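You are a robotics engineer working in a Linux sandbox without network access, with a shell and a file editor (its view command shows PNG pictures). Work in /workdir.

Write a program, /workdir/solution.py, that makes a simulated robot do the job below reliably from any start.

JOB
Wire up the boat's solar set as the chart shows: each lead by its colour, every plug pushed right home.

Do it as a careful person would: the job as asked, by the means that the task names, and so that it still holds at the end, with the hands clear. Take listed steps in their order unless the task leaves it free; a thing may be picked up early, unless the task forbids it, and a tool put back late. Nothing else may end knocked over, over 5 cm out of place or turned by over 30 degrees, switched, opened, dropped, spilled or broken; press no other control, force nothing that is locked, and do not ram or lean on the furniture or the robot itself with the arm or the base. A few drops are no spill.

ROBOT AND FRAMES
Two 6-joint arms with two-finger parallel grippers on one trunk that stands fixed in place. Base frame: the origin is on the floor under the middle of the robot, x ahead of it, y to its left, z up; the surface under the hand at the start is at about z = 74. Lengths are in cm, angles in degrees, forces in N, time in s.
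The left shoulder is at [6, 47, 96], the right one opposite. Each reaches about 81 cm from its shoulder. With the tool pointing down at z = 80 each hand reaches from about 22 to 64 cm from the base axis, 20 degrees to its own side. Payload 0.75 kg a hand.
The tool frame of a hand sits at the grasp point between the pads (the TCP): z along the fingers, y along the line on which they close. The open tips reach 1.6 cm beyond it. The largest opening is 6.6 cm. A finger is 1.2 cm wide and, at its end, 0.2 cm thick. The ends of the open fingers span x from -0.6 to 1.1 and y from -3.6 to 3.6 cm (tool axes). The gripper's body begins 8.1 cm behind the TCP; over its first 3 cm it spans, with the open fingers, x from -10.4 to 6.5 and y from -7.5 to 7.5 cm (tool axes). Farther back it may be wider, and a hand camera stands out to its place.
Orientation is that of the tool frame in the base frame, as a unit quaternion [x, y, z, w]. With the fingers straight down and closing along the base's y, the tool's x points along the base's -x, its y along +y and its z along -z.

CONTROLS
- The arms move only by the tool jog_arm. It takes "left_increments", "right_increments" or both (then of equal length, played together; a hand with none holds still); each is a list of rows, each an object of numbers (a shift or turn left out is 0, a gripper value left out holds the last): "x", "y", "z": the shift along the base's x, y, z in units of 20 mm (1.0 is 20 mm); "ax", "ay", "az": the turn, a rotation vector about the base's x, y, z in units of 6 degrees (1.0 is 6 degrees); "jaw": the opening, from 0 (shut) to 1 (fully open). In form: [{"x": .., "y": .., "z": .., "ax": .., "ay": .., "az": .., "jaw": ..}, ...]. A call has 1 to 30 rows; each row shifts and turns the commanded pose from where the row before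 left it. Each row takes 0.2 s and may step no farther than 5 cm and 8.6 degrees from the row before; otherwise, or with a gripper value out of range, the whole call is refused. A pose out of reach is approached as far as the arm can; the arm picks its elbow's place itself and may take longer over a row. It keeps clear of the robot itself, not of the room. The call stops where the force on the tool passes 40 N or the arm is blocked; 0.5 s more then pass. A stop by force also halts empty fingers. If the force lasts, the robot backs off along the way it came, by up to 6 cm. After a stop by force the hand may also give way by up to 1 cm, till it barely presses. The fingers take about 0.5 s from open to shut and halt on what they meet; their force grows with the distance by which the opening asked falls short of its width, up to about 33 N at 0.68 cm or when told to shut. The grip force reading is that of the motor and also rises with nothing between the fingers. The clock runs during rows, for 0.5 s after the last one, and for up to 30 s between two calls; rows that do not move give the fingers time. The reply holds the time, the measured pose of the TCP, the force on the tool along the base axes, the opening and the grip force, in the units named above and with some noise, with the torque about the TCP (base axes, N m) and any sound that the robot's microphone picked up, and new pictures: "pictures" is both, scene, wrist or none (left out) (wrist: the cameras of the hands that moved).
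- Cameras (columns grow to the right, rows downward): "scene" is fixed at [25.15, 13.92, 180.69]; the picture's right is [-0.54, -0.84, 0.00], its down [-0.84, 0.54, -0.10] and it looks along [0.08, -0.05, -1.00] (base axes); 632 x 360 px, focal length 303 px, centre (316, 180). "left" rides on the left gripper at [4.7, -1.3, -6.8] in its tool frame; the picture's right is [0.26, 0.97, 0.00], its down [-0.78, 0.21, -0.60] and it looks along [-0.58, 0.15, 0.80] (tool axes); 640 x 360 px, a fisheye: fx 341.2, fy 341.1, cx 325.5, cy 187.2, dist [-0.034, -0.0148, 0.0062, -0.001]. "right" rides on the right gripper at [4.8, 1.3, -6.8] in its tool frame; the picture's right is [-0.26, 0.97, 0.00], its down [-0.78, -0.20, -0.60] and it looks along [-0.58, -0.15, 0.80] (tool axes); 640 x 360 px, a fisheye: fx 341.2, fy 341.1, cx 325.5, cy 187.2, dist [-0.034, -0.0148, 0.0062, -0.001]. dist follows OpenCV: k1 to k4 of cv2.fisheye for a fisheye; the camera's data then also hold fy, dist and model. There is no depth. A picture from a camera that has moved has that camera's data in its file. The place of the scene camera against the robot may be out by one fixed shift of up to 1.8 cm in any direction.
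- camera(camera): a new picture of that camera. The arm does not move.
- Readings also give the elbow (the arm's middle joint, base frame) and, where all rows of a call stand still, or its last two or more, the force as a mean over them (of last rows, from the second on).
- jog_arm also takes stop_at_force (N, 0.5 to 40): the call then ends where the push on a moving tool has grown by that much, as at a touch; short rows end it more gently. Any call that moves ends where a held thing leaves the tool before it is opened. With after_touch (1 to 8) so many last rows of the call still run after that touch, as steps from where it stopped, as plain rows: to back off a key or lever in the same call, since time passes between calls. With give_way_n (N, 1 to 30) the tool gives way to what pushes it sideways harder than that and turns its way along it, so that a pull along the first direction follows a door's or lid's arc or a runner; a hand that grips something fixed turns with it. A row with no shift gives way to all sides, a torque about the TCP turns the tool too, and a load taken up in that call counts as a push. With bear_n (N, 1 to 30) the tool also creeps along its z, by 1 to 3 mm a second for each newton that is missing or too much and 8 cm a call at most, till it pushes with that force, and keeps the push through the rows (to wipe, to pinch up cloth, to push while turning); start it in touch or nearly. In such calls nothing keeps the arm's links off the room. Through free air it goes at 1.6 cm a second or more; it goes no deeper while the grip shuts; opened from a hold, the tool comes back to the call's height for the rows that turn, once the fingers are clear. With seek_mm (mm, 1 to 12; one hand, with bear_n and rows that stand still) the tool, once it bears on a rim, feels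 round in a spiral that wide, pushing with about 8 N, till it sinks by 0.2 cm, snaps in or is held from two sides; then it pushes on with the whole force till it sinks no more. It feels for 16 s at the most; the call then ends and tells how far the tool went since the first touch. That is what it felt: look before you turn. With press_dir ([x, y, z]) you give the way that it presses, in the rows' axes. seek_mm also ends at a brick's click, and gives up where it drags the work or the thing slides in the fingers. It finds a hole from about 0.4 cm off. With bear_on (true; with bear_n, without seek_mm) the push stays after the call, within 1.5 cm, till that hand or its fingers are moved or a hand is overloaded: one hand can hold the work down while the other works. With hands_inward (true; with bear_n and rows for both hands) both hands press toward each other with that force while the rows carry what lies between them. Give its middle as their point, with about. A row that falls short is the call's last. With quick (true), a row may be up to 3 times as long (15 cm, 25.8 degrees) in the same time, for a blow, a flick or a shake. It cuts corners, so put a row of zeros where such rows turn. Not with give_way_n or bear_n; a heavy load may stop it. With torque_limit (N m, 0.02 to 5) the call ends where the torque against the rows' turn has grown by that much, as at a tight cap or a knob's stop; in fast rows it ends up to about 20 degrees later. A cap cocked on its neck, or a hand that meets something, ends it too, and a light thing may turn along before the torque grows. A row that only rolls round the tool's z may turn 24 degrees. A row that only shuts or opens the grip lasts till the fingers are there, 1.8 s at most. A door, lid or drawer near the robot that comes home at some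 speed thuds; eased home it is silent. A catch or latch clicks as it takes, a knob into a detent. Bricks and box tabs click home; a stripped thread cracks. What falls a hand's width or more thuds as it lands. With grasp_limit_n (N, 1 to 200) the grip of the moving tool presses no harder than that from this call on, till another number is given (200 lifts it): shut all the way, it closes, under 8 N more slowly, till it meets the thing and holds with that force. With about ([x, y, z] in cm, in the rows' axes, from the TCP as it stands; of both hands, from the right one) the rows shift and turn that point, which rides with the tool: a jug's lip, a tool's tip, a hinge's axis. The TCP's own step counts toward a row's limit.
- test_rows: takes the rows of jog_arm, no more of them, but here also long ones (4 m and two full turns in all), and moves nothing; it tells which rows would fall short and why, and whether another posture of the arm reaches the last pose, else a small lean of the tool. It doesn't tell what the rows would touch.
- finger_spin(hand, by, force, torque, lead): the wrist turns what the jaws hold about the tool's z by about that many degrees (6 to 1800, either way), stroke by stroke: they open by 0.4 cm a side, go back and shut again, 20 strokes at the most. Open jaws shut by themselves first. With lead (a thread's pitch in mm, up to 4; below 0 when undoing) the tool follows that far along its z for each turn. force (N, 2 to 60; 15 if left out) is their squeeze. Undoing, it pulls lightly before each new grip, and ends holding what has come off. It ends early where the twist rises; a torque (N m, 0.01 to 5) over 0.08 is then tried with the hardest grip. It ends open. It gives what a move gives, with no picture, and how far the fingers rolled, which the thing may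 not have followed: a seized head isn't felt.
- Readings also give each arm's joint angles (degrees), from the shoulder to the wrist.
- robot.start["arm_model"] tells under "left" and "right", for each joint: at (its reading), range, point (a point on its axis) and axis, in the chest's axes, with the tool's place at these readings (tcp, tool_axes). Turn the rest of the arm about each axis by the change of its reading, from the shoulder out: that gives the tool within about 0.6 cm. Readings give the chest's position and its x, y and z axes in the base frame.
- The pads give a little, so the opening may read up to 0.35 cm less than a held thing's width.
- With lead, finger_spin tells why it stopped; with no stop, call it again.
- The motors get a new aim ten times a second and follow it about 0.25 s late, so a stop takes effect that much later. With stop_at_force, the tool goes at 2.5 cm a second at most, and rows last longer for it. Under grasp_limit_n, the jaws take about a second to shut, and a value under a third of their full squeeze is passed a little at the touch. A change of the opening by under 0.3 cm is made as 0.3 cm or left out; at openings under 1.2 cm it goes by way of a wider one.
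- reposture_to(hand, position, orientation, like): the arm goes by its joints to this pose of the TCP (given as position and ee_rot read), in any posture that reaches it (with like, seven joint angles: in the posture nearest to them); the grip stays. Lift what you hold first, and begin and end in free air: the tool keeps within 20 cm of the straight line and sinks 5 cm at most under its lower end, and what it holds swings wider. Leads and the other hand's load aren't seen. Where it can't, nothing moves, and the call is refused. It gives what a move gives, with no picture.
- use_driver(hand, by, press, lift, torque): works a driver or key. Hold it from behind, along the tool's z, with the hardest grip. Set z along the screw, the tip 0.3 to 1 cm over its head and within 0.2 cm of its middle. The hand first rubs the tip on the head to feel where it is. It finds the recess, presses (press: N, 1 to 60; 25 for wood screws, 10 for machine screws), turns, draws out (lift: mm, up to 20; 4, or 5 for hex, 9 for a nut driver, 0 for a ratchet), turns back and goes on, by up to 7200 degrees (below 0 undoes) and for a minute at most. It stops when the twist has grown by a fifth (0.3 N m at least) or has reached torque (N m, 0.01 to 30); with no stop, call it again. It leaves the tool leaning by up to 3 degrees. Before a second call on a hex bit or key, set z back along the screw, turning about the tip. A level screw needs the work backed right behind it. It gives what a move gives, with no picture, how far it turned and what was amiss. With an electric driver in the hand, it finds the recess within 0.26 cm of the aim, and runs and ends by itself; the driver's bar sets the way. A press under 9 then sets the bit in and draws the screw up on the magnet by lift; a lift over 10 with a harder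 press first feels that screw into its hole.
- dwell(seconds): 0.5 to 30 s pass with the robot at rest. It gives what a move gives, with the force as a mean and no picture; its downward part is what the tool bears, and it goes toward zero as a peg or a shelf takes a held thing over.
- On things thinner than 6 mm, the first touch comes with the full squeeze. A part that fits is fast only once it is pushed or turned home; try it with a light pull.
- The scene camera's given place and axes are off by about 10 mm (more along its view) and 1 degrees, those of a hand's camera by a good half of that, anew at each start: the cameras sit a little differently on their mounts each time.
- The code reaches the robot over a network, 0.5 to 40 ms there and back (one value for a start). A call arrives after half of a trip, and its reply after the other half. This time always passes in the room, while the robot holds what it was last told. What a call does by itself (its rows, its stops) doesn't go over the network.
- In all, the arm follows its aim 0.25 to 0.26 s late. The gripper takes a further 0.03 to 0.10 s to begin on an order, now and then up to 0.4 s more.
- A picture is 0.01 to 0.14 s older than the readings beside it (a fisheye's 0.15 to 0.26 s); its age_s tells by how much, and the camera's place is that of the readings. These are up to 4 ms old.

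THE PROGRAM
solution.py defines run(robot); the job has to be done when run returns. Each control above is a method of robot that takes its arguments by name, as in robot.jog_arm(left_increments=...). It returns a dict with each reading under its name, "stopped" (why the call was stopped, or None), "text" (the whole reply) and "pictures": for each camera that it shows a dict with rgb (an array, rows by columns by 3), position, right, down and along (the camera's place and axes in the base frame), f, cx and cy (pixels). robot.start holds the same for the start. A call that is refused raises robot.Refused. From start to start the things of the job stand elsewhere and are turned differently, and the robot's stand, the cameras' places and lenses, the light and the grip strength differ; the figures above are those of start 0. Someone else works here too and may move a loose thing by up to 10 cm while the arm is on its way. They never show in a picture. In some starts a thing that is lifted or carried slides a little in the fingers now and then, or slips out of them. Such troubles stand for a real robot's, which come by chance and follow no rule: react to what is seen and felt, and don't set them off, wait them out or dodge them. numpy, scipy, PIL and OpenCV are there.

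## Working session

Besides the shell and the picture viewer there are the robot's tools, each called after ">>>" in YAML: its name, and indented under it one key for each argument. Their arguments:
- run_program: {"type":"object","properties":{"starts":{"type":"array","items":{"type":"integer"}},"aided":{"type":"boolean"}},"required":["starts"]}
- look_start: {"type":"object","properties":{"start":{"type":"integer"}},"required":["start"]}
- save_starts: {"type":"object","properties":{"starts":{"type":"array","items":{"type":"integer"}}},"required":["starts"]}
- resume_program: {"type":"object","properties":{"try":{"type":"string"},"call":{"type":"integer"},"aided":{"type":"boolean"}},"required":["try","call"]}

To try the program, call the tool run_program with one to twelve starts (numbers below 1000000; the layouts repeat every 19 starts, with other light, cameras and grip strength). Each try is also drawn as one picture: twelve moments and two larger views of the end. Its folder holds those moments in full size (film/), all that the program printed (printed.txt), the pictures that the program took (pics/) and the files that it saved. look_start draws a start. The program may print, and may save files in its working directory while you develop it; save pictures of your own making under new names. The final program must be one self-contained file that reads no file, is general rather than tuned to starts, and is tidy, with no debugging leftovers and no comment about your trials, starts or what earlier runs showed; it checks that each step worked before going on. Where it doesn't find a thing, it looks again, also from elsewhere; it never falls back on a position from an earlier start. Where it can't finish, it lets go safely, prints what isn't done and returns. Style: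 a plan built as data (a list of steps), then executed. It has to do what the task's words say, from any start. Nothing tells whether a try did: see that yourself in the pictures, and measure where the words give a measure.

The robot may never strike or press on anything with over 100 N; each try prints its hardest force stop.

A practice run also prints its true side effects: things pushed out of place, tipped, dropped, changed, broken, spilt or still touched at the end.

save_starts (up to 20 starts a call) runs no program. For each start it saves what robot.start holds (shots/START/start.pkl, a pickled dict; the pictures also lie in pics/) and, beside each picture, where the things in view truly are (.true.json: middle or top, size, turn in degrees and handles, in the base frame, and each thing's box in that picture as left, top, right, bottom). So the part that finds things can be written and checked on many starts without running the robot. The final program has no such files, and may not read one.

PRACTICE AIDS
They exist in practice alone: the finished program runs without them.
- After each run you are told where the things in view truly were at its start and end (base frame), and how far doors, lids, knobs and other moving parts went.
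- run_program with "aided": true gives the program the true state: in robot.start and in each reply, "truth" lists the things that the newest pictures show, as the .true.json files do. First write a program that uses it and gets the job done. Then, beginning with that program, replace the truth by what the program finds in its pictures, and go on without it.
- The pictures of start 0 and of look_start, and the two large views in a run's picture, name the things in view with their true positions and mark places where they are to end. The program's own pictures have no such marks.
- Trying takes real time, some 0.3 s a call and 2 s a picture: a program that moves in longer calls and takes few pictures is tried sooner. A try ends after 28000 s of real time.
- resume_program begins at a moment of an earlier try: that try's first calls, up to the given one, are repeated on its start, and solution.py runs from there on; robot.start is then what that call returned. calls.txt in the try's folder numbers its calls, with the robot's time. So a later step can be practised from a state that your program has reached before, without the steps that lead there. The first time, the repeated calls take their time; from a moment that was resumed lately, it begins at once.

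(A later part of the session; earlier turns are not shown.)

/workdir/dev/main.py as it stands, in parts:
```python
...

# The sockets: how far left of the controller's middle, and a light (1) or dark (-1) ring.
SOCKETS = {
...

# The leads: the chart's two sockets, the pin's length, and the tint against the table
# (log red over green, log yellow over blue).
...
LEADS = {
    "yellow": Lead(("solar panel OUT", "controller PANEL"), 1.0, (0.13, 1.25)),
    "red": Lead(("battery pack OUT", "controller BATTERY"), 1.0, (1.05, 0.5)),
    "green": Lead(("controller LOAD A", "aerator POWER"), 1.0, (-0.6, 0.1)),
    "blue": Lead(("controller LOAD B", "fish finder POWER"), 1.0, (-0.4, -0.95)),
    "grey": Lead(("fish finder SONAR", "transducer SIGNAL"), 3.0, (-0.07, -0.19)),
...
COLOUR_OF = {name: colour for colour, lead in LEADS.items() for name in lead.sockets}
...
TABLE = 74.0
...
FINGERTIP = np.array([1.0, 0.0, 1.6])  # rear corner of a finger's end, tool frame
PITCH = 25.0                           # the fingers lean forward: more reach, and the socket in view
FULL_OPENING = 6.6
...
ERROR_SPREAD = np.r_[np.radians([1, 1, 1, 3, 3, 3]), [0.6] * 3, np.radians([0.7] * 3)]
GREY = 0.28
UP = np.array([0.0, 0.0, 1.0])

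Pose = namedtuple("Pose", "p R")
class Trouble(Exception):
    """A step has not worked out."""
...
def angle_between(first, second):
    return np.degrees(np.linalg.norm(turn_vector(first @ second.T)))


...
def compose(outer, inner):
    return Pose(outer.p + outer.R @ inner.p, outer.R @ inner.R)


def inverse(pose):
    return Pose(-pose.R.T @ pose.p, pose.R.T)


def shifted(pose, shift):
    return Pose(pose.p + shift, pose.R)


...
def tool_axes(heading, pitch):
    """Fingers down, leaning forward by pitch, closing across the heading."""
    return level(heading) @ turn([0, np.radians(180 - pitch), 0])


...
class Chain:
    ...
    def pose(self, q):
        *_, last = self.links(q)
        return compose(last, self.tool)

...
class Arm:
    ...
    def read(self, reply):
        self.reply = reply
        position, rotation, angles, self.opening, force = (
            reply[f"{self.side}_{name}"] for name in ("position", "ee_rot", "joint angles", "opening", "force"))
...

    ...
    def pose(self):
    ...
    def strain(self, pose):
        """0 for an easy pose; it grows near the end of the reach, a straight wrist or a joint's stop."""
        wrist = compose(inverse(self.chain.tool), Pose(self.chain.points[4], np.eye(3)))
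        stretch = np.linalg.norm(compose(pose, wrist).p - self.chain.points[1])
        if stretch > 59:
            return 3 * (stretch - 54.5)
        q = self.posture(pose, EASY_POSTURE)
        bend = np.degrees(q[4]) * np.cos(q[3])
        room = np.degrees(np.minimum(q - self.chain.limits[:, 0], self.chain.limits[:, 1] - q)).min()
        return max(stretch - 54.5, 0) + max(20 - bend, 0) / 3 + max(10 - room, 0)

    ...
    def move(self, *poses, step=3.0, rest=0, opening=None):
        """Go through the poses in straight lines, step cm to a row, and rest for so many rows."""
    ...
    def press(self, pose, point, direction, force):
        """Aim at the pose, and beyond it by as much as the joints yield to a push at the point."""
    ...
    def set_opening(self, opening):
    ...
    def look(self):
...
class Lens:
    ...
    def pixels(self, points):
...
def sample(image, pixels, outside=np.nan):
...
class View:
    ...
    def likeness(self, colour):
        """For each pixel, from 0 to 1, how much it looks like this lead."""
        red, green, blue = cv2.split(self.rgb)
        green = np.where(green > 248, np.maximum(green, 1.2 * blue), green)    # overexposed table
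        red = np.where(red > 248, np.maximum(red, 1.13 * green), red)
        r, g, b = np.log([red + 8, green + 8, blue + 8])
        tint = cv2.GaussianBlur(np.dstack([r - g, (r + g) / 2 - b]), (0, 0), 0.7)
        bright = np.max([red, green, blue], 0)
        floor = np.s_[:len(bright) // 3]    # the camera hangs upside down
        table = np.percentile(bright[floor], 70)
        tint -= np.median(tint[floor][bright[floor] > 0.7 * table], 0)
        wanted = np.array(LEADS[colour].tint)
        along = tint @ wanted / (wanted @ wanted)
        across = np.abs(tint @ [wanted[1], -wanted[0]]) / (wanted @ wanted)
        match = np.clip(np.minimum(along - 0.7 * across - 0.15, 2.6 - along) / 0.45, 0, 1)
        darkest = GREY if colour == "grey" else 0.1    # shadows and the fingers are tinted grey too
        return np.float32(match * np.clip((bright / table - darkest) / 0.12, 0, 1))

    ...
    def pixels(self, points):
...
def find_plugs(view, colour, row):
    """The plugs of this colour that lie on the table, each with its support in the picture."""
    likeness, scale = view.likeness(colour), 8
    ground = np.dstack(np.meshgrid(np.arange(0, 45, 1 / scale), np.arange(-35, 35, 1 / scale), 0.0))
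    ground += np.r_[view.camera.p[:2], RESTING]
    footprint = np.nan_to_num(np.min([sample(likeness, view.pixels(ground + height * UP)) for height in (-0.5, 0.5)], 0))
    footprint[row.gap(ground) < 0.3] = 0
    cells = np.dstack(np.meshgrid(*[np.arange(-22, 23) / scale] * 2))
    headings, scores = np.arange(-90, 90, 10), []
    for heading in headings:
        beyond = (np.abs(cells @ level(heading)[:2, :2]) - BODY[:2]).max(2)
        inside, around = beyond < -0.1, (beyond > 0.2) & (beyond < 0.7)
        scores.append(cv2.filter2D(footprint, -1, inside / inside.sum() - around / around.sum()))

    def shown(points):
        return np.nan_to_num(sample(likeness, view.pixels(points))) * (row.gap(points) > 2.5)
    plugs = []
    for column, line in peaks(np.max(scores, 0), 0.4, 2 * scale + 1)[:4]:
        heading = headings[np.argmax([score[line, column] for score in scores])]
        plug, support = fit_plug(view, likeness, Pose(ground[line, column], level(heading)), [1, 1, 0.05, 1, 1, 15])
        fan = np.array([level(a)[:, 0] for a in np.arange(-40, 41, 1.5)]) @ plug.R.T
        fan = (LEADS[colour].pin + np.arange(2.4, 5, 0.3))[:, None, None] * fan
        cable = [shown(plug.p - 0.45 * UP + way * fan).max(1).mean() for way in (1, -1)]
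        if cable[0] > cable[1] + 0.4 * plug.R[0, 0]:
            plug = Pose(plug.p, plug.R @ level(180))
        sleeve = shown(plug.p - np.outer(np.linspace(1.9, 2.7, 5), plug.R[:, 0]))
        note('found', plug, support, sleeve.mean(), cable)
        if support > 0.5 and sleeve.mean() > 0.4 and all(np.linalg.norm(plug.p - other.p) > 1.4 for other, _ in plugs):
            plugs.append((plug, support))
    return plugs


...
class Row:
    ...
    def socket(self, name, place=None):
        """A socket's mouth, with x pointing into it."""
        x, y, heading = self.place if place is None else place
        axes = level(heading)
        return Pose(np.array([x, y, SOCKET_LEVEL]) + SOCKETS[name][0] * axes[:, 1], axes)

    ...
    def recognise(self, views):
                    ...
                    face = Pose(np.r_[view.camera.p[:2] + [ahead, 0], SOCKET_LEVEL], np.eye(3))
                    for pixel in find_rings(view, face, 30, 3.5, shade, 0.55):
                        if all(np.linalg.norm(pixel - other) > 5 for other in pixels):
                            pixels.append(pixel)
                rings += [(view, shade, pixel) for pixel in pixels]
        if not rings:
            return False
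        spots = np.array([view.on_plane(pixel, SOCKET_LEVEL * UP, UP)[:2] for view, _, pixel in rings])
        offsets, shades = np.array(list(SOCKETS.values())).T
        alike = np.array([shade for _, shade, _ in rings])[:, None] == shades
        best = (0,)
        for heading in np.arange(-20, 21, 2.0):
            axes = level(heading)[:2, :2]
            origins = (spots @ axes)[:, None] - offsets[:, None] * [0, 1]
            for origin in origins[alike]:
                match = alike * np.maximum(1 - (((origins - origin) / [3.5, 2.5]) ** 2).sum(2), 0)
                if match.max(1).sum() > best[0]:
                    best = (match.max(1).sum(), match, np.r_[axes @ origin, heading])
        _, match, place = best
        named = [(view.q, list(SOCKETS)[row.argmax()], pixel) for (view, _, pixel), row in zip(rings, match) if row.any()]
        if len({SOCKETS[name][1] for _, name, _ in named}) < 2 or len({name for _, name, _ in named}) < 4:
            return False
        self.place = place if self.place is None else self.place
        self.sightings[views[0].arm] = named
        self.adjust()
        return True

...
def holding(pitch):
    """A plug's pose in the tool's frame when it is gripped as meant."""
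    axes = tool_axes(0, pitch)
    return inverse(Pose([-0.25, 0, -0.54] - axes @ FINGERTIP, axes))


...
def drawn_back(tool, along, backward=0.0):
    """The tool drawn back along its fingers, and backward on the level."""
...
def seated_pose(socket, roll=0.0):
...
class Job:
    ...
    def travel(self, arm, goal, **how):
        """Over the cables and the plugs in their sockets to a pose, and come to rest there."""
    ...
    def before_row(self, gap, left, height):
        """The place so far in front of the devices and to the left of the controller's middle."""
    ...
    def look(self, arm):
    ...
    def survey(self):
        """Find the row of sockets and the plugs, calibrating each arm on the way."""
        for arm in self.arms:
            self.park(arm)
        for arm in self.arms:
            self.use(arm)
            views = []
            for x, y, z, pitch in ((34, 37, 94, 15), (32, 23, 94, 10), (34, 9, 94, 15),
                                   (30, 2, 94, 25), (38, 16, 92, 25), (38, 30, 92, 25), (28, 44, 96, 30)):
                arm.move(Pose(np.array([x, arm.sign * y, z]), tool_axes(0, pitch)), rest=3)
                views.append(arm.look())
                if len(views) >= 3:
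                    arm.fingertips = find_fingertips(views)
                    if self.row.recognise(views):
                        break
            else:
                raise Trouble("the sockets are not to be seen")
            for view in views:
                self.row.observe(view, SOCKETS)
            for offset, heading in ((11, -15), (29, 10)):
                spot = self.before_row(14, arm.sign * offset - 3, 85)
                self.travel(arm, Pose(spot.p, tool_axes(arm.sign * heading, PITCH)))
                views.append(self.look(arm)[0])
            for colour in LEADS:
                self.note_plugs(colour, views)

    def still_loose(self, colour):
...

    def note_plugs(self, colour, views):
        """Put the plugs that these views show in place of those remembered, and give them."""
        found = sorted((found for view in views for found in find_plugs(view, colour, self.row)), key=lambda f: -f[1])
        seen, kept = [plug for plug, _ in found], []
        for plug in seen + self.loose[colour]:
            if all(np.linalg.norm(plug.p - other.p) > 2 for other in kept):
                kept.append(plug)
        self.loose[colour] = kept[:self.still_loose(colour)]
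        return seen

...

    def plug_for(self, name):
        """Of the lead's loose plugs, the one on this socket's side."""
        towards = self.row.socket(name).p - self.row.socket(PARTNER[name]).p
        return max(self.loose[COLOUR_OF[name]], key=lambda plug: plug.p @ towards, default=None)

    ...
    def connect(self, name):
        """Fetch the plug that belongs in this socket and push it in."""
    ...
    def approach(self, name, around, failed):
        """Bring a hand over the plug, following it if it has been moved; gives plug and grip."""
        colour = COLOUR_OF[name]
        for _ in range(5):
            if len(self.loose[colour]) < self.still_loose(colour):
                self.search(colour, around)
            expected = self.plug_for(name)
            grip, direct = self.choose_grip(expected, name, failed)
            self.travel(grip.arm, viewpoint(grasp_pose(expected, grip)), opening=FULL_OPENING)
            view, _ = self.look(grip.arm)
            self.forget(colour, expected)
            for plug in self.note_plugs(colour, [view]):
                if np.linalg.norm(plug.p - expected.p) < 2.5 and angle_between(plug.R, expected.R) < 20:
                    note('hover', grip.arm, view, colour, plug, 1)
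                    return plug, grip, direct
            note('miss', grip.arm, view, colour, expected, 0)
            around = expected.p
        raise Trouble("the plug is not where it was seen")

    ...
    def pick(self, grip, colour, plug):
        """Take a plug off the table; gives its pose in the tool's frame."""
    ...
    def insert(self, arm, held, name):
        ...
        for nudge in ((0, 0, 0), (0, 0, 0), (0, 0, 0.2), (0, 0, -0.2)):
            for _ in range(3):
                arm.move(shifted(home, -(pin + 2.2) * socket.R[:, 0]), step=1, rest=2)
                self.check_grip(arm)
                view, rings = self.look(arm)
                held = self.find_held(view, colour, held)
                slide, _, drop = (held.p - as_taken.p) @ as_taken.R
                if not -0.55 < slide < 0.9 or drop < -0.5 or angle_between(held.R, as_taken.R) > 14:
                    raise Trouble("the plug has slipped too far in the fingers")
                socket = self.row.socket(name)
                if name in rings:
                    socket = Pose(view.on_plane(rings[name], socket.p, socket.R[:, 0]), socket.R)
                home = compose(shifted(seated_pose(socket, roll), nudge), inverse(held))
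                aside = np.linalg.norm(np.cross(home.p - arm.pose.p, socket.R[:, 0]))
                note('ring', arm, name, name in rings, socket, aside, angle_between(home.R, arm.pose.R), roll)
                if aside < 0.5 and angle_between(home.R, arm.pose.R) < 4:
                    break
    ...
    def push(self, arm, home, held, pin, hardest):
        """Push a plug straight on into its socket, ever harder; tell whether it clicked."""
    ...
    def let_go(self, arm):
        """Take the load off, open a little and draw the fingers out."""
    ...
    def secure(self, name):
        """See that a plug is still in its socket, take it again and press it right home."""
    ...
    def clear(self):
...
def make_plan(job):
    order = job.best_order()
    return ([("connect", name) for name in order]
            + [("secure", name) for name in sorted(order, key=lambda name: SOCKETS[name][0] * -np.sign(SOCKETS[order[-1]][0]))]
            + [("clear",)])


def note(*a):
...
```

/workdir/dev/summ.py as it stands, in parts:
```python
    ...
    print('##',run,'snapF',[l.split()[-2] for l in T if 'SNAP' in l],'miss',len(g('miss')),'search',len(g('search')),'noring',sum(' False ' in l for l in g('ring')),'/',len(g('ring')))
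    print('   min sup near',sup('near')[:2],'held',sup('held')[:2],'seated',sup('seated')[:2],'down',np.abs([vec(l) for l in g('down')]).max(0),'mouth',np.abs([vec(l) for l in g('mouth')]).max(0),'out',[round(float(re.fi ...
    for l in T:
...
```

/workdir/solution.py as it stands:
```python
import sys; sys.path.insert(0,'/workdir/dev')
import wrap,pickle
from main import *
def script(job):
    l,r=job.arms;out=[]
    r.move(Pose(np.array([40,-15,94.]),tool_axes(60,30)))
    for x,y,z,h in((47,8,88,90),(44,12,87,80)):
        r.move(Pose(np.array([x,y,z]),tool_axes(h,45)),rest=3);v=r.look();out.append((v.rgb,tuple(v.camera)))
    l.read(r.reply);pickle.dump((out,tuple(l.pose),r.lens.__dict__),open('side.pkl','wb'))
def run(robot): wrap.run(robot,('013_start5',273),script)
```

```bash
cd /workdir && python3 - <<'E'
s=open('dev/main.py').read()
def rep(a,b,n=1):
    global s
    assert s.count(a)>=1,a
    s=s.replace(a,b)
def between(a,b,new):
    global s
    i=s.index(a);j=s.index(b,i);s=s[:i]+new+s[j:]
rep('GREY = 0.28\n','')
rep('darkest = GREY if','darkest = 0.22 if')
between('# The sockets: how far','# The leads:','''# The sockets: how far left of the controller's middle, a light (1) or dark (-1) ring, the device's height.
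Socket = namedtuple("Socket", "left shade height")
SOCKETS = {
    "solar panel OUT": Socket(30.25, 1, 7.3),
    "battery pack OUT": Socket(19.0, 1, 10.4),
    "controller PANEL": Socket(8.3, -1, 7.8),
    "controller BATTERY": Socket(2.8, -1, 7.8),
    "controller LOAD A": Socket(-2.8, -1, 7.8),
    "controller LOAD B": Socket(-8.3, -1, 7.8),
    "aerator POWER": Socket(-17.0, -1, 7.8),
    "fish finder POWER": Socket(-26.0, 1, 7.8),
    "fish finder SONAR": Socket(-31.6, 1, 7.8),
    "transducer SIGNAL": Socket(-41.7, 1, 7.8),
}

''')
rep('SOCKETS[name][0]','SOCKETS[name].left');rep('SOCKETS[name][1]','SOCKETS[name].shade');rep('SOCKETS[order[-1]][0]','SOCKETS[order[-1]].left')
rep('offsets, shades = np.array(list(SOCKETS.values())).T','offsets, shades, _ = np.array(list(SOCKETS.values())).T')
rep('''PITCH = 25.0 ''','''FINGER_FRONT = np.linspace([0, 0, 1.6], [-2.55, 0, -4.4], 25)    # its front edge, which flares
PITCH = 25.0 ''')
rep('max(20 - bend, 0) / 3','max(17 - bend, 0) / 2.5')
rep('cable[1] + 0.4 * plug.R[0, 0]','cable[1] + 0.8 * plug.R[0, 0]')
rep('''footprint[row.gap(ground) < 0.3] = 0''','''footprint[(row.gap(ground) < 0.3) | (np.abs(ground[..., 1]) > 64)] = 0''')
rep('''    return inverse(Pose([-0.25, 0, -0.54] - axes @ FINGERTIP, axes))''','''    corner = [np.interp(pitch, [11, PITCH], [-0.75, -0.25]), 0, -0.54]
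    return inverse(Pose(corner - axes @ FINGERTIP, axes))''')
between('    def note_plugs(self','    def plug_for','''    def note_plugs(self, colour, found):
        """Keep the likeliest of the plugs found and remembered; tell whether all of them are sure."""
        kept = []
        for plug, support in sorted(found + [(plug, 0.65) for plug in self.loose[colour]], key=lambda one: -one[1]):
            if len(kept) < self.still_loose(colour) and all(distance(plug, other) > 2 for other, _ in kept):
                kept.append((plug, support))
        self.loose[colour] = [plug for plug, _ in kept]
        return sum(support > 0.7 for _, support in kept) == self.still_loose(colour)

    def forget(self, colour, plug):
        self.loose[colour] = [other for other in self.loose[colour] if distance(other, plug) > 2]

    def search(self, colour, around):
        """Sweep the table for a lead's loose plugs, the likeliest places first."""
        spots = [self.before_row(gap, left, 90).p for left in np.arange(-52, 50, 11.0) for gap in (15, 26)]
        spots = sorted((spot for spot in spots if abs(spot[1]) < 58), key=lambda spot: np.linalg.norm(spot + [9, 0, 0] - around))
        found = []
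        for spot in spots[:12]:
            arm = self.arms[0] if spot[1] > 0 else self.arms[1]
            self.travel(arm, Pose(spot, tool_axes(0, 10)), opening=FULL_OPENING)
            found += find_plugs(self.look(arm)[0], colour, self.row)
            self.loose[colour] = []
            note('search', arm, spot, len(found))
            if self.note_plugs(colour, found):
                break
        if not found:
            raise Trouble(f"no loose {colour} plug is to be seen")

''')
rep('''                self.note_plugs(colour, views)
''','''                self.note_plugs(colour, [one for view in views for one in find_plugs(view, colour, self.row)])
''')
between('''            self.forget(colour, expected)
''','''                    note('hover\'''','''            found = find_plugs(view, colour, self.row)
            self.forget(colour, expected)
            self.note_plugs(colour, found)
            for plug, support in found:
                if distance(plug, expected) < 2.5 and angle_between(plug.R, expected.R) < 20:
''')
rep("note('hover', grip.arm, view, colour, plug, 1)","note('hover', grip.arm, view, colour, plug, support)")
between('''    def forget(self, colour, plug):
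        self.loose[colour] = [other for other in self.loose[colour] if np.linalg''','    def pick(','')
rep('np.linalg.norm(plug.p - other.p) > 1.4','distance(plug, other) > 1.4')
rep('np.linalg.norm(other.p - socket.p)','distance(other, socket)')
rep('''def level(heading):''','''def distance(first, second):
    return np.linalg.norm(first.p - second.p)


def level(heading):''')
rep('''    def seating(self, arm, held, name):''','''    def clearance(self, home, name):
        """How near the fingers come to a device's front when the tool stands at this pose."""
        edge = home.p + FINGER_FRONT @ home.R.T
        return self.row.gap(edge[edge[:, 2] < TABLE + SOCKETS[name].height]).min()

    def seating(self, arm, held, name):''')
rep('''            options.append((max(arm.strain(home), arm.strain(start)) + abs(roll) / 10, roll))''','''            cramped = 40 * max(0.3 - self.clearance(home, name), 0)
            options.append((max(arm.strain(home), arm.strain(start)) + cramped + abs(roll) / 10, roll))''')
rep('if most < 0.45:','if most < 0.35:')
rep('return compose(inverse(tool), Pose(best.p, best.R))','return compose(inverse(tool), best)')
rep('''                slide, _, drop = (held.p - as_taken.p) @ as_taken.R
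                if not -0.55 < slide < 0.9 or drop < -0.5 or angle_between(held.R, as_taken.R) > 14:
                    raise Trouble("the plug has slipped too far in the fingers")
''','')
rep('''                aside = np.linalg.norm(np.cross(home.p''','''                slide, _, rise = (held.p - as_taken.p) @ as_taken.R
                if (slide > 0.6 or rise < -0.5 or angle_between(held.R, as_taken.R) > 14
                        or self.clearance(home, name) < 0.1 or arm.strain(home) > 5):
                    raise Trouble("the plug has slipped too far in the fingers")
                aside = np.linalg.norm(np.cross(home.p''')
rep('self.push(arm, home, held, pin, 32)','self.push(arm, home, held, pin)')
rep('def push(self, arm, home, held, pin, hardest):','def push(self, arm, home, held, pin):')
rep('while force <= hardest:','while force <= 32:')
between('    def secure(self, name):','    def clear(self):','''    def secure(self, name):
        """Make sure that a plug is right home, and put it in anew if it is not there."""
        if name in self.filled and not self.press_home(name):
            print(f"The {COLOUR_OF[name]} plug has come out of {name}.")
            self.filled.remove(name)
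        if name not in self.filled:
            self.connect(name)

    def press_home(self, name):
        """Take a plug again in its socket and press till it gives no more; tell whether it was there."""
        socket, options = self.row.socket(name), []
        for arm, pitch in product(self.arms, (PITCH, 18, 11)):
            strain, roll = self.seating(arm, holding(pitch), name)
            options.append((strain + (PITCH - pitch) / 14, arm, holding(pitch), roll))
        _, arm, held, roll = min(options, key=lambda option: option[0])
        axis, out = socket.R[:, 0], 0
        for _ in range(4):
            grasp = compose(shifted(seated_pose(socket, roll), -out * axis), inverse(held))
            self.travel(arm, drawn_back(grasp, 3.5), opening=2.6)
            for gap in (1.8, 0.6, 0.0):
                arm.move(drawn_back(grasp, gap), step=1)
            arm.set_opening(0)
            note('shut', arm, grasp)
            taken, there = arm.pose, arm.opening > 1.15
            for force in (8, 16) if there else ():
                arm.press(shifted(arm.pose, 0.25 * axis), held.p, axis, force)
                note('push', arm, grasp, force)
            given = (arm.pose.p - taken.p) @ axis
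            self.let_go(arm)
            if there and out == 0 and given < 0.15:
                break
            out = 0 if there else out + 1.5
            if out > LEADS[COLOUR_OF[name]].pin:
                return False
        return True

''')
open('dev/main.py','w').write(s)
s=open('dev/summ.py').read()
s=s.replace(",'seated',sup('seated')[:2]","").replace(""",'out',[round(float(re.findall(r'\\[([^\\]]*)\\]',l)[-1].split()[0]),1) for l in g('seated')])""",",'hover',sup('hover')[:2])")
open('dev/summ.py','w').write(s)
E
python3 dev/t_grip.py | cut -c1-220; python3 dev/t_det.py grey,red,yellow,green,blue 0 013_start4 013_start5 013_start13
echo "import sys; sys.path.insert(0,'/workdir/dev'); from wrap import run" > solution.py
```

```text
0 [49. 10.] gre/SIG:r11=1 gre/SON:r18=0 blu/B:r25=2 blu/POW:r25=0 gre/POW:r25=0 gre/A:l25=0 red/BAT:l25=0 red/OUT:l18=0 yel/PAN:l11=2 yel/OUT:l11=2 0.0 0.1
1 [54. 18.] gre/SON:r25=0 gre/SIG:r25=0 blu/B:l25=0 blu/POW:r25=0 gre/POW:l25=2 gre/A:l25=0 red/OUT:l18=0 red/BAT:l25=0 yel/PAN:l11=1 yel/OUT:l11=1 0.0 0.1
2 [53. 10.] gre/SON:r25=0 gre/SIG:r18=0 blu/POW:r25=0 blu/B:r25=3 gre/POW:r25+8=2 gre/A:l25=0 red/BAT:l25=0 red/OUT:l25=0 yel/PAN:l18=0 yel/OUT:l11=1 0.0 0.1
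3 [54. 10.] gre/SIG:r18=0 gre/SON:r25=0 blu/POW:r25=0 blu/B:r25=5 gre/POW:r25+8=3 gre/A:l25=0 red/BAT:l18=0 red/OUT:l18=0 yel/PAN:l18=1 yel/OUT:l18=1 0.0 0.1
4 [50.  6.] gre/SON:r11=1 gre/SIG:r11=1 blu/POW:r25=0 blu/B:r25+8=2 gre/POW:r25+8=1 gre/A:l25=0 red/BAT:l25=0 red/OUT:l18=0 yel/PAN:l11=1 yel/OUT:l11=1 0.0 0.1
5 [49. 11.] gre/SIG:r18=0 gre/SON:r25=0 blu/POW:r25=0 blu/B:l25-8=2 gre/POW:r25+16=3 gre/A:l25=0 red/BAT:l18=0 red/OUT:l18=1 yel/PAN:l18=0 yel/OUT:l11=1 0.0 0.1
6 [54.  5.] gre/SON:r11=1 gre/SIG:r11=1 blu/POW:r25=0 blu/B:r25=2 gre/POW:r25=1 gre/A:l25=2 red/BAT:l25=1 red/OUT:l18=0 yel/PAN:l18=0 yel/OUT:l11=1 0.0 0.1
7 [57.  8.] gre/SIG:r25=0 gre/SON:r25=0 gre/POW:r25=1 gre/A:l25=2 blu/B:r25=6 blu/POW:r18=0 red/OUT:l25=0 red/BAT:l25=0 yel/PAN:l18=0 yel/OUT:l18=0 0.0 0.1
8 [54.  6.] gre/SIG:r18=0 gre/SON:r25=0 gre/POW:r25=0 gre/A:l25=2 blu/B:r25=3 blu/POW:r18=0 red/BAT:l25=0 red/OUT:l18=0 yel/PAN:l18=0 yel/OUT:l18=0 0.0 0.1
9 [55.  8.] gre/SIG:r18=0 gre/SON:r25=0 blu/B:r25=4 blu/POW:r25=0 gre/POW:r25+16=3 gre/A:l25=1 red/BAT:l25=0 red/OUT:l18=0 yel/PAN:l11=1 yel/OUT:l18=1 0.0 0.1
10 [52.  6.] blu/B:r25=2 blu/POW:r25=0 gre/SON:r11=1 gre/SIG:r18=1 gre/POW:r25=2 gre/A:l25=1 red/BAT:l25=0 red/OUT:l18=0 yel/PAN:l11=1 yel/OUT:l11=1 0.0 0.1
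11 [55.  0.] gre/SIG:r11=1 gre/SON:r11=1 gre/POW:r25=0 gre/A:r25=2 blu/POW:r25=0 blu/B:r25=0 red/BAT:l25=2 red/OUT:l25=0 yel/PAN:l25=0 yel/OUT:l18=0 0.0 0.1
12 [53. -2.] gre/SIG:r11=1 gre/SON:r11=1 blu/POW:r25=0 blu/B:r25=0 gre/POW:r25=0 gre/A:r25+16=3 red/OUT:l25=0 red/BAT:r25=3 yel/PAN:l18=2 yel/OUT:l11=1 0.0 0.1
13 [48. -2.] blu/B:r18=0 blu/POW:r18=1 gre/SON:r18=0 gre/SIG:r11=1 gre/POW:r25=0 gre/A:r25+16=3 red/BAT:l25=1 red/OUT:l25=0 yel/PAN:l25=0 yel/OUT:l18=0 0.0 0.1
14 [52.  0.] gre/SIG:r11=1 gre/SON:r18=0 gre/POW:r25=0 gre/A:r25=1 blu/B:r25=0 blu/POW:r18=0 red/BAT:l25=1 red/OUT:l25=0 yel/PAN:l18=0 yel/OUT:l11=1 0.0 0.1
15 [54. 12.] gre/SON:r11=1 gre/SIG:r11=1 blu/POW:r25=0 blu/B:l25-16=5 gre/POW:r25+8=2 gre/A:l25=0 red/BAT:l25=0 red/OUT:l25=0 yel/PAN:l18=0 yel/OUT:l11=1 0.0 0.1
16 [53. 12.] gre/SIG:r18=0 gre/SON:r25=0 gre/POW:r25+16=5 gre/A:l25=0 blu/B:l25-8=3 blu/POW:r25=0 red/BAT:l18=0 red/OUT:l18=0 yel/PAN:l11=1 yel/OUT:l18=1 0.0 0.1
17 [56. 11.] gre/SIG:r25=0 gre/SON:r25=0 blu/B:l25-16=6 blu/POW:r25=0 gre/POW:r25+8=4 gre/A:l25=1 red/BAT:l18=0 red/OUT:l18=1 yel/PAN:l11=1 yel/OUT:l11=1 0.0 0.1
18 [52.  1.] gre/POW:r25=0 gre/A:r25=2 blu/B:r18=2 blu/POW:r18=1 gre/SIG:r11=1 gre/SON:r18=0 red/BAT:l25=1 red/OUT:l25=0 yel/PAN:l18=1 yel/OUT:l18=0 0.0 0.1
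gate 0.0 tp 215 fp [] 
  rev [] 
  true but no sleeve [('start4', 8, 'green', 0.0), ('start4', 8, 'blue', 0.0), ('start4', 10, 'green', 0.0), ('start4', 16, 'grey', 0.0), ('start4', 22, 'red', 0.0), ('start4', 179, 'green', 0.0), ('start4', 185, 'green', 0.0), ('start5', 4, 'yellow', 0.4), ('start5', 4, 'yellow', 0.0), ('start5', 4, 'green', 0.2), ('start5', 8, 'grey', 0.0), ('start5', 8, 'blue', 0.0), ('start5', 11, 'red', 0.0), ('start5', 14, 'yellow', 0.0), ('start5', 14, 'yellow', 0.0), ('start5', 17, 'blue', 0.0), ('start5', 19, 'green', 0.0), ('start5', 21, 'red', 0.0), ('start5', 27, 'grey', 0.0), ('start5', 29, 'blue', 0.0), ('start5', 72, 'green', 0.0), ('start5', 109, 'green', 0.0), ('start5', 142, 'green', 0.0), ('start5', 176, 'green', 0.4), ('start13', 4, 'red', 0.4), ('start13', 4, 'yellow', 0.0), ('start13', 8, 'green', 0.0), ('start13', 13, 'red', 0.0), ('start13', 13, 'yellow', 0.0), ('start13', 13, 'yellow', 0.0), ('start13', 16, 'green', 0.0), ('start13', 20, 'green', 0.0), ('start13', 26, 'blue', 0.2), ('start13', 29, 'blue', 0.0), ('start13', 63, 'blue', 0.0)]
```

```bash
cd /workdir && python3 - <<'E'
s=open('dev/main.py').read()
def rep(a,b):
    global s
    assert s.count(a)==1,a
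    s=s.replace(a,b)
rep('''    def shown(points):
        return np.nan_to_num(sample(likeness, view.pixels(points))) * (row.gap(points) > 2.5)''','''    def shown(points):
        return np.nan_to_num(sample(likeness, view.pixels(points)), nan=0.5) * (row.gap(points) > 2.5)''')
rep('((34, 37, 94, 15), (32, 23, 94, 10), (34, 9, 94, 15),','((31, 37, 94, 12), (29, 23, 94, 10), (30, 8, 94, 12),')
open('dev/main.py','w').write(s)
E
python3 dev/t_det.py grey,red,yellow,green,blue 0 013_start4 013_start5 013_start13
```

```text
gate 0.0 tp 247 fp [] 
  rev [] 
  true but no sleeve [('start4', 22, 'red', 0.0), ('start13', 29, 'blue', 0.0), ('start13', 63, 'blue', 0.0)]
```

>>> run_program:
  starts: [7,11,12,16,17,18]
  aided: true

```text
start 7: the program ran to its end; ended at 589 s after 514 calls; force stops 0; side effects: none; picture: runs/015_start7/film.png
truly, at the start (base frame, cm): yellow lead middle [40.6, 47.1, 74.3]; yellow plug middle [52.2, 44.1, 74.7], turned -122.0 degrees; yellow plug middle [48.4, 38.0, 74.7], turned -122.0 degrees; red lead middle [36.0, 12.1, 74.3]; red plug middle [45.4, 19.5, 74.7], turned -68.0 degrees; red plug middle [48.1, 12.9, 74.7], turned -75.0 degrees; green lead middle [31.2, 0.0, 74.3]; green plug middle [41.1, 3.6, 74.7], turned -92.0 degrees; green plug middle [44.2, -3.1, 74.7], turned -93.0 degrees; blue lead middle [25.4, -14.7, 74.3]; blue plug middle [35.2, -7.7, 74.7], turned -72.0 degrees; blue plug middle [37.4, -14.6, 74.7], turned -72.0 degrees; grey lead middle [32.0, -20.4, 74.3]; grey plug middle [45.0, -21.8, 74.7], turned -112.0 degrees; grey plug middle [42.2, -28.5, 74.7], turned -112.0 degrees
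truly, at the end (base frame, cm): yellow lead middle [43.0, 24.4, 76.2]; yellow plug middle [53.5, 35.5, 78.5], turned -90.0 degrees; yellow plug middle [53.5, 13.5, 78.5], turned -90.0 degrees; red lead middle [42.5, 16.2, 76.0]; red plug middle [53.5, 24.2, 78.5], turned -90.0 degrees; red plug middle [53.5, 8.0, 78.5], turned -90.0 degrees; green lead middle [42.3, -4.7, 76.1]; green plug middle [53.5, 2.4, 78.5], turned -90.0 degrees; green plug middle [53.5, -11.8, 78.5], turned -91.0 degrees; blue lead middle [42.6, -12.0, 76.1]; blue plug middle [53.5, -3.1, 78.5], turned -90.0 degrees; blue plug middle [53.5, -20.8, 78.5], turned -90.0 degrees; grey lead middle [42.3, -31.7, 76.1]; grey plug middle [54.5, -26.4, 78.5], turned -90.0 degrees; grey plug middle [54.5, -36.5, 78.5], turned -90.0 degrees
219 blue plug to controller LOAD B: something lies under the fingers
calls 514 filled 10 row [54.62  5.23  0.29]

start 11: the program ran to its end; ended at 542 s after 486 calls; force stops 0; side effects: none; picture: runs/015_start11/film.png
truly, at the start (base frame, cm): yellow lead middle [27.5, 24.8, 74.3]; yellow plug middle [35.9, 33.4, 74.7], turned -62.0 degrees; yellow plug middle [39.3, 27.1, 74.7], turned -62.0 degrees; red lead middle [38.1, 13.9, 74.3]; red plug middle [49.8, 11.3, 74.7], turned -120.0 degrees; red plug middle [46.2, 5.0, 74.7], turned -120.0 degrees; green lead middle [35.2, -7.5, 74.3]; green plug middle [45.3, -1.1, 74.7], turned -75.0 degrees; green plug middle [47.2, -8.0, 74.7], turned -75.0 degrees; blue lead middle [35.2, -17.2, 74.4]; blue plug middle [46.6, -13.3, 74.8], turned -85.0 degrees; blue plug middle [46.7, -20.4, 74.7], turned -90.0 degrees; grey lead middle [27.5, -37.4, 74.3]; grey plug middle [39.6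, -32.6, 74.7], turned -84.0 degrees; grey plug middle [40.3, -39.7, 74.7], turned -84.0 degrees
truly, at the end (base frame, cm): yellow lead middle [42.9, 19.4, 76.2]; yellow plug middle [53.5, 30.5, 78.5], turned -90.0 degrees; yellow plug middle [53.5, 8.5, 78.5], turned -90.0 degrees; red lead middle [42.4, 10.9, 76.1]; red plug middle [53.5, 19.2, 78.5], turned -90.0 degrees; red plug middle [53.5, 3.0, 78.5], turned -90.0 degrees; green lead middle [42.3, -9.5, 76.2]; green plug middle [53.5, -2.6, 78.5], turned -90.0 degrees; green plug middle [53.5, -16.8, 78.5], turned -90.0 degrees; blue lead middle [42.5, -17.2, 76.0]; blue plug middle [53.5, -8.1, 78.5], turned -90.0 degrees; blue plug middle [53.5, -25.8, 78.5], turned -90.0 degrees; grey lead middle [42.3, -36.7, 76.1]; grey plug middle [54.5, -31.4, 78.5], turned -90.0 degrees; grey plug middle [54.5, -41.5, 78.5], turned -90.0 degrees
calls 486 filled 10 row [55.13  0.47  0.4 ]

start 12: the program ran to its end; ended at 573 s after 503 calls; force stops 0; side effects: none; picture: runs/015_start12/film.png
truly, at the start (base frame, cm): yellow lead middle [32.5, 33.0, 74.3]; yellow plug middle [44.5, 33.6, 74.7], turned -105.0 degrees; yellow plug middle [42.6, 26.6, 74.7], turned -105.0 degrees; red lead middle [32.8, 1.2, 74.4]; red plug middle [44.2, 4.7, 74.7], turned -90.0 degrees; red plug middle [44.3, -2.5, 74.7], turned -90.0 degrees; green lead middle [36.2, -2.2, 74.3]; green plug middle [48.0, 0.7, 74.7], turned -94.0 degrees; green plug middle [47.2, -6.5, 74.7], turned -92.0 degrees; blue lead middle [35.2, -18.1, 74.3]; blue plug middle [47.0, -19.8, 74.7], turned -116.0 degrees; blue plug middle [43.9, -26.3, 74.7], turned -116.0 degrees; grey lead middle [32.6, -42.2,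 74.3]; grey plug middle [42.5, -33.8, 74.7], turned -65.0 degrees; grey plug middle [45.5, -40.3, 74.7], turned -65.0 degrees
truly, at the end (base frame, cm): yellow lead middle [43.0, 19.4, 76.0]; yellow plug middle [53.5, 30.5, 78.5], turned -90.0 degrees; yellow plug middle [53.5, 8.5, 78.5], turned -90.0 degrees; red lead middle [42.4, 11.2, 76.2]; red plug middle [53.5, 19.2, 78.5], turned -90.0 degrees; red plug middle [53.5, 3.0, 78.5], turned -90.0 degrees; green lead middle [42.4, -9.5, 76.2]; green plug middle [53.5, -2.6, 78.5], turned -90.0 degrees; green plug middle [53.5, -16.8, 78.5], turned -90.0 degrees; blue lead middle [42.5, -16.8, 76.2]; blue plug middle [53.5, -8.1, 78.5], turned -90.0 degrees; blue plug middle [53.5, -25.8, 78.5], turned -90.0 degrees; grey lead middle [42.3, -36.2, 76.1]; grey plug middle [54.5, -31.4, 78.5], turned -90.0 degrees; grey plug middle [54.5, -41.5, 78.5], turned -90.0 degrees
calls 503 filled 10 row [55.22  0.6   0.45]

start 16: the program ran to its end; ended at 587 s after 510 calls; force stops 0; side effects: none; picture: runs/015_start16/film.png
truly, at the start (base frame, cm): yellow lead middle [34.6, 42.4, 74.3]; yellow plug middle [46.5, 40.9, 74.7], turned -115.0 degrees; yellow plug middle [43.5, 34.4, 74.7], turned -115.0 degrees; red lead middle [33.4, 28.8, 74.3]; red plug middle [45.1, 26.5, 74.7], turned -118.0 degrees; red plug middle [41.7, 20.1, 74.7], turned -118.0 degrees; green lead middle [35.9, 8.5, 74.3]; green plug middle [47.7, 10.8, 74.7], turned -97.0 degrees; green plug middle [46.8, 3.6, 74.7], turned -97.0 degrees; blue lead middle [27.7, -6.6, 74.3]; blue plug middle [39.7, -6.9, 74.7], turned -109.0 degrees; blue plug middle [37.4, -13.7, 74.7], turned -109.0 degrees;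 grey lead middle [34.5, -19.8, 74.3]; grey plug middle [47.1, -16.4, 74.7], turned -91.0 degrees; grey plug middle [47.0, -23.6, 74.7], turned -91.0 degrees
truly, at the end (base frame, cm): yellow lead middle [42.9, 24.4, 76.1]; yellow plug middle [53.5, 35.5, 78.5], turned -90.0 degrees; yellow plug middle [53.5, 13.5, 78.5], turned -90.0 degrees; red lead middle [42.5, 15.9, 76.0]; red plug middle [53.5, 24.2, 78.5], turned -90.0 degrees; red plug middle [53.5, 8.0, 78.5], turned -90.0 degrees; green lead middle [42.4, -5.0, 76.2]; green plug middle [53.5, 2.4, 78.5], turned -90.0 degrees; green plug middle [53.5, -11.8, 78.5], turned -91.0 degrees; blue lead middle [42.5, -12.0, 76.1]; blue plug middle [53.5, -3.1, 78.5], turned -90.0 degrees; blue plug middle [53.5, -20.8, 78.5], turned -91.0 degrees; grey lead middle [42.3, -31.6, 76.1]; grey plug middle [54.5, -26.4, 78.5], turned -90.0 degrees; grey plug middle [54.5, -36.5, 78.5], turned -90.0 degrees
calls 510 filled 10 row [54.89  4.91  0.04]

start 17: the program ran to its end; ended at 546 s after 499 calls; force stops 0; side effects: none; picture: runs/015_start17/film.png
truly, at the start (base frame, cm): yellow lead middle [32.0, 38.7, 74.4]; yellow plug middle [43.1, 43.1, 74.7], turned -86.0 degrees; yellow plug middle [43.8, 35.9, 74.8], turned -87.0 degrees; red lead middle [31.4, 30.0, 74.4]; red plug middle [43.3, 30.5, 74.7], turned -103.0 degrees; red plug middle [41.6, 23.5, 74.7], turned -103.0 degrees; green lead middle [38.8, -0.1, 74.3]; green plug middle [49.1, 6.2, 74.7], turned -76.0 degrees; green plug middle [50.8, -0.8, 74.7], turned -76.0 degrees; blue lead middle [31.6, -5.0, 74.4]; blue plug middle [43.6, -6.0, 74.7], turned -112.0 degrees; blue plug middle [40.8, -12.7,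 74.7], turned -113.0 degrees; grey lead middle [33.9, -22.2, 74.3]; grey plug middle [46.9, -22.3, 74.7], turned -107.0 degrees; grey plug middle [44.9, -29.2, 74.7], turned -107.0 degrees
truly, at the end (base frame, cm): yellow lead middle [43.0, 29.5, 76.0]; yellow plug middle [53.5, 40.5, 78.5], turned -90.0 degrees; yellow plug middle [53.5, 18.5, 78.5], turned -90.0 degrees; red lead middle [42.5, 21.1, 76.1]; red plug middle [53.5, 29.2, 78.5], turned -90.0 degrees; red plug middle [53.5, 13.0, 78.5], turned -90.0 degrees; green lead middle [42.4, -0.5, 76.0]; green plug middle [53.5, 7.4, 78.5], turned -90.0 degrees; green plug middle [53.5, -6.8, 78.5], turned -90.0 degrees; blue lead middle [42.5, -6.8, 76.2]; blue plug middle [53.5, 1.9, 78.5], turned -90.0 degrees; blue plug middle [53.5, -15.8, 78.5], turned -91.0 degrees; grey lead middle [42.3, -26.7, 76.1]; grey plug middle [54.5, -21.4, 78.5], turned -90.0 degrees; grey plug middle [54.5, -31.5, 78.5], turned -90.0 degrees
calls 499 filled 10 row [55.29 10.76  0.64]

start 18: the program ran to its end; ended at 553 s after 489 calls; force stops 0; side effects: none; picture: runs/015_start18/film.png
truly, at the start (base frame, cm): yellow lead middle [35.5, 41.1, 74.3]; yellow plug middle [47.4, 39.4, 74.7], turned -115.0 degrees; yellow plug middle [44.3, 32.9, 74.7], turned -115.0 degrees; red lead middle [31.9, 8.6, 74.4]; red plug middle [38.8, 18.4, 74.7], turned -52.0 degrees; red plug middle [43.2, 12.8, 74.7], turned -53.0 degrees; green lead middle [26.7, -1.3, 74.4]; green plug middle [38.3, -3.1, 74.8], turned -116.0 degrees; green plug middle [35.7, -9.8, 74.7], turned -118.0 degrees; blue lead middle [30.3, -28.9, 74.4]; blue plug middle [36.6, -18.9, 74.7], turned -56.0 degrees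; blue plug middle [43.1, -26.0, 74.7], turned -56.0 degrees; grey lead middle [28.6, -31.9, 74.3]; grey plug middle [41.8, -33.1, 74.7], turned -108.0 degrees; grey plug middle [38.8, -39.4, 74.7], turned -108.0 degrees
truly, at the end (base frame, cm): yellow lead middle [38.0, 19.5, 76.1]; yellow plug middle [48.5, 30.5, 78.5], turned -90.0 degrees; yellow plug middle [48.5, 8.5, 78.5], turned -90.0 degrees; red lead middle [38.3, 8.3, 76.1]; red plug middle [48.5, 19.2, 78.5], turned -90.0 degrees; red plug middle [48.5, 3.0, 78.5], turned -90.0 degrees; green lead middle [37.7, -8.3, 76.0]; green plug middle [48.5, -2.6, 78.5], turned -90.0 degrees; green plug middle [48.5, -16.8, 78.5], turned -90.0 degrees; blue lead middle [37.5, -17.4, 76.3]; blue plug middle [48.5, -8.1, 78.5], turned -90.0 degrees; blue plug middle [48.5, -25.8, 78.5], turned -90.0 degrees; grey lead middle [38.1, -33.4, 76.3]; grey plug middle [49.5, -31.4, 78.5], turned -90.0 degrees; grey plug middle [49.5, -41.5, 78.5], turned -90.0 degrees
calls 489 filled 10 row [50.2   0.06 -0.05]
```

```bash
cd /workdir && python3 dev/summ.py $(ls runs | grep ^015)
```

```text
## 015_start11 snapF ['20', '16', '20', '20', '12', '20', '16', '16', '16', '16'] miss 2 search 0 noring 0 / 10
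   min sup near [0.88, 0.88] held [0.74, 0.74] down [0.11 0.13 0.14] mouth [0.12 0.18 0.08] hover [0.92, 0.94]
## 015_start12 snapF ['20', '12', '16', '12', '20', '20', '16', '16', '16', '16'] miss 4 search 0 noring 1 / 10
   min sup near [0.86, 0.9] held [0.7, 0.74] down [0.1  0.13 0.11] mouth [0.12 0.13 0.12] hover [0.78, 0.84]
## 015_start16 snapF ['16', '16', '16', '12', '16', '16', '20', '16', '20', '16'] miss 5 search 0 noring 1 / 10
   min sup near [0.86, 0.94] held [0.76, 0.76] down [0.11 0.09 0.06] mouth [0.08 0.06 0.08] hover [0.74, 0.78]
## 015_start17 snapF ['16', '16', '20', '20', '20', '16', '16', '16', '12', '16'] miss 3 search 0 noring 3 / 11
   min sup near [0.8, 0.88] held [0.76, 0.8] down [0.2  0.21 0.19] mouth [0.1  0.12 0.09] hover [0.76, 0.88]
## 015_start18 snapF ['12', '16', '16', '16', '16', '16', '20', '16', '20', '12'] miss 4 search 0 noring 2 / 10
   min sup near [0.8, 0.82] held [0.64, 0.67] down [0.15 0.18 0.12] mouth [0.1  0.14 0.15] hover [0.88, 0.92]
## 015_start7 snapF ['12', '16', '12', '20', '12', '12', '16', '16', '12', '12'] miss 5 search 1 noring 1 / 10
   min sup near [0.84, 0.86] held [0.8, 0.82] down [0.16 0.64 0.85] mouth [0.11 0.12 0.03] hover [0.84, 0.84]
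   PRINT 219 blue plug to controller LOAD B: something lies under the fingers
```

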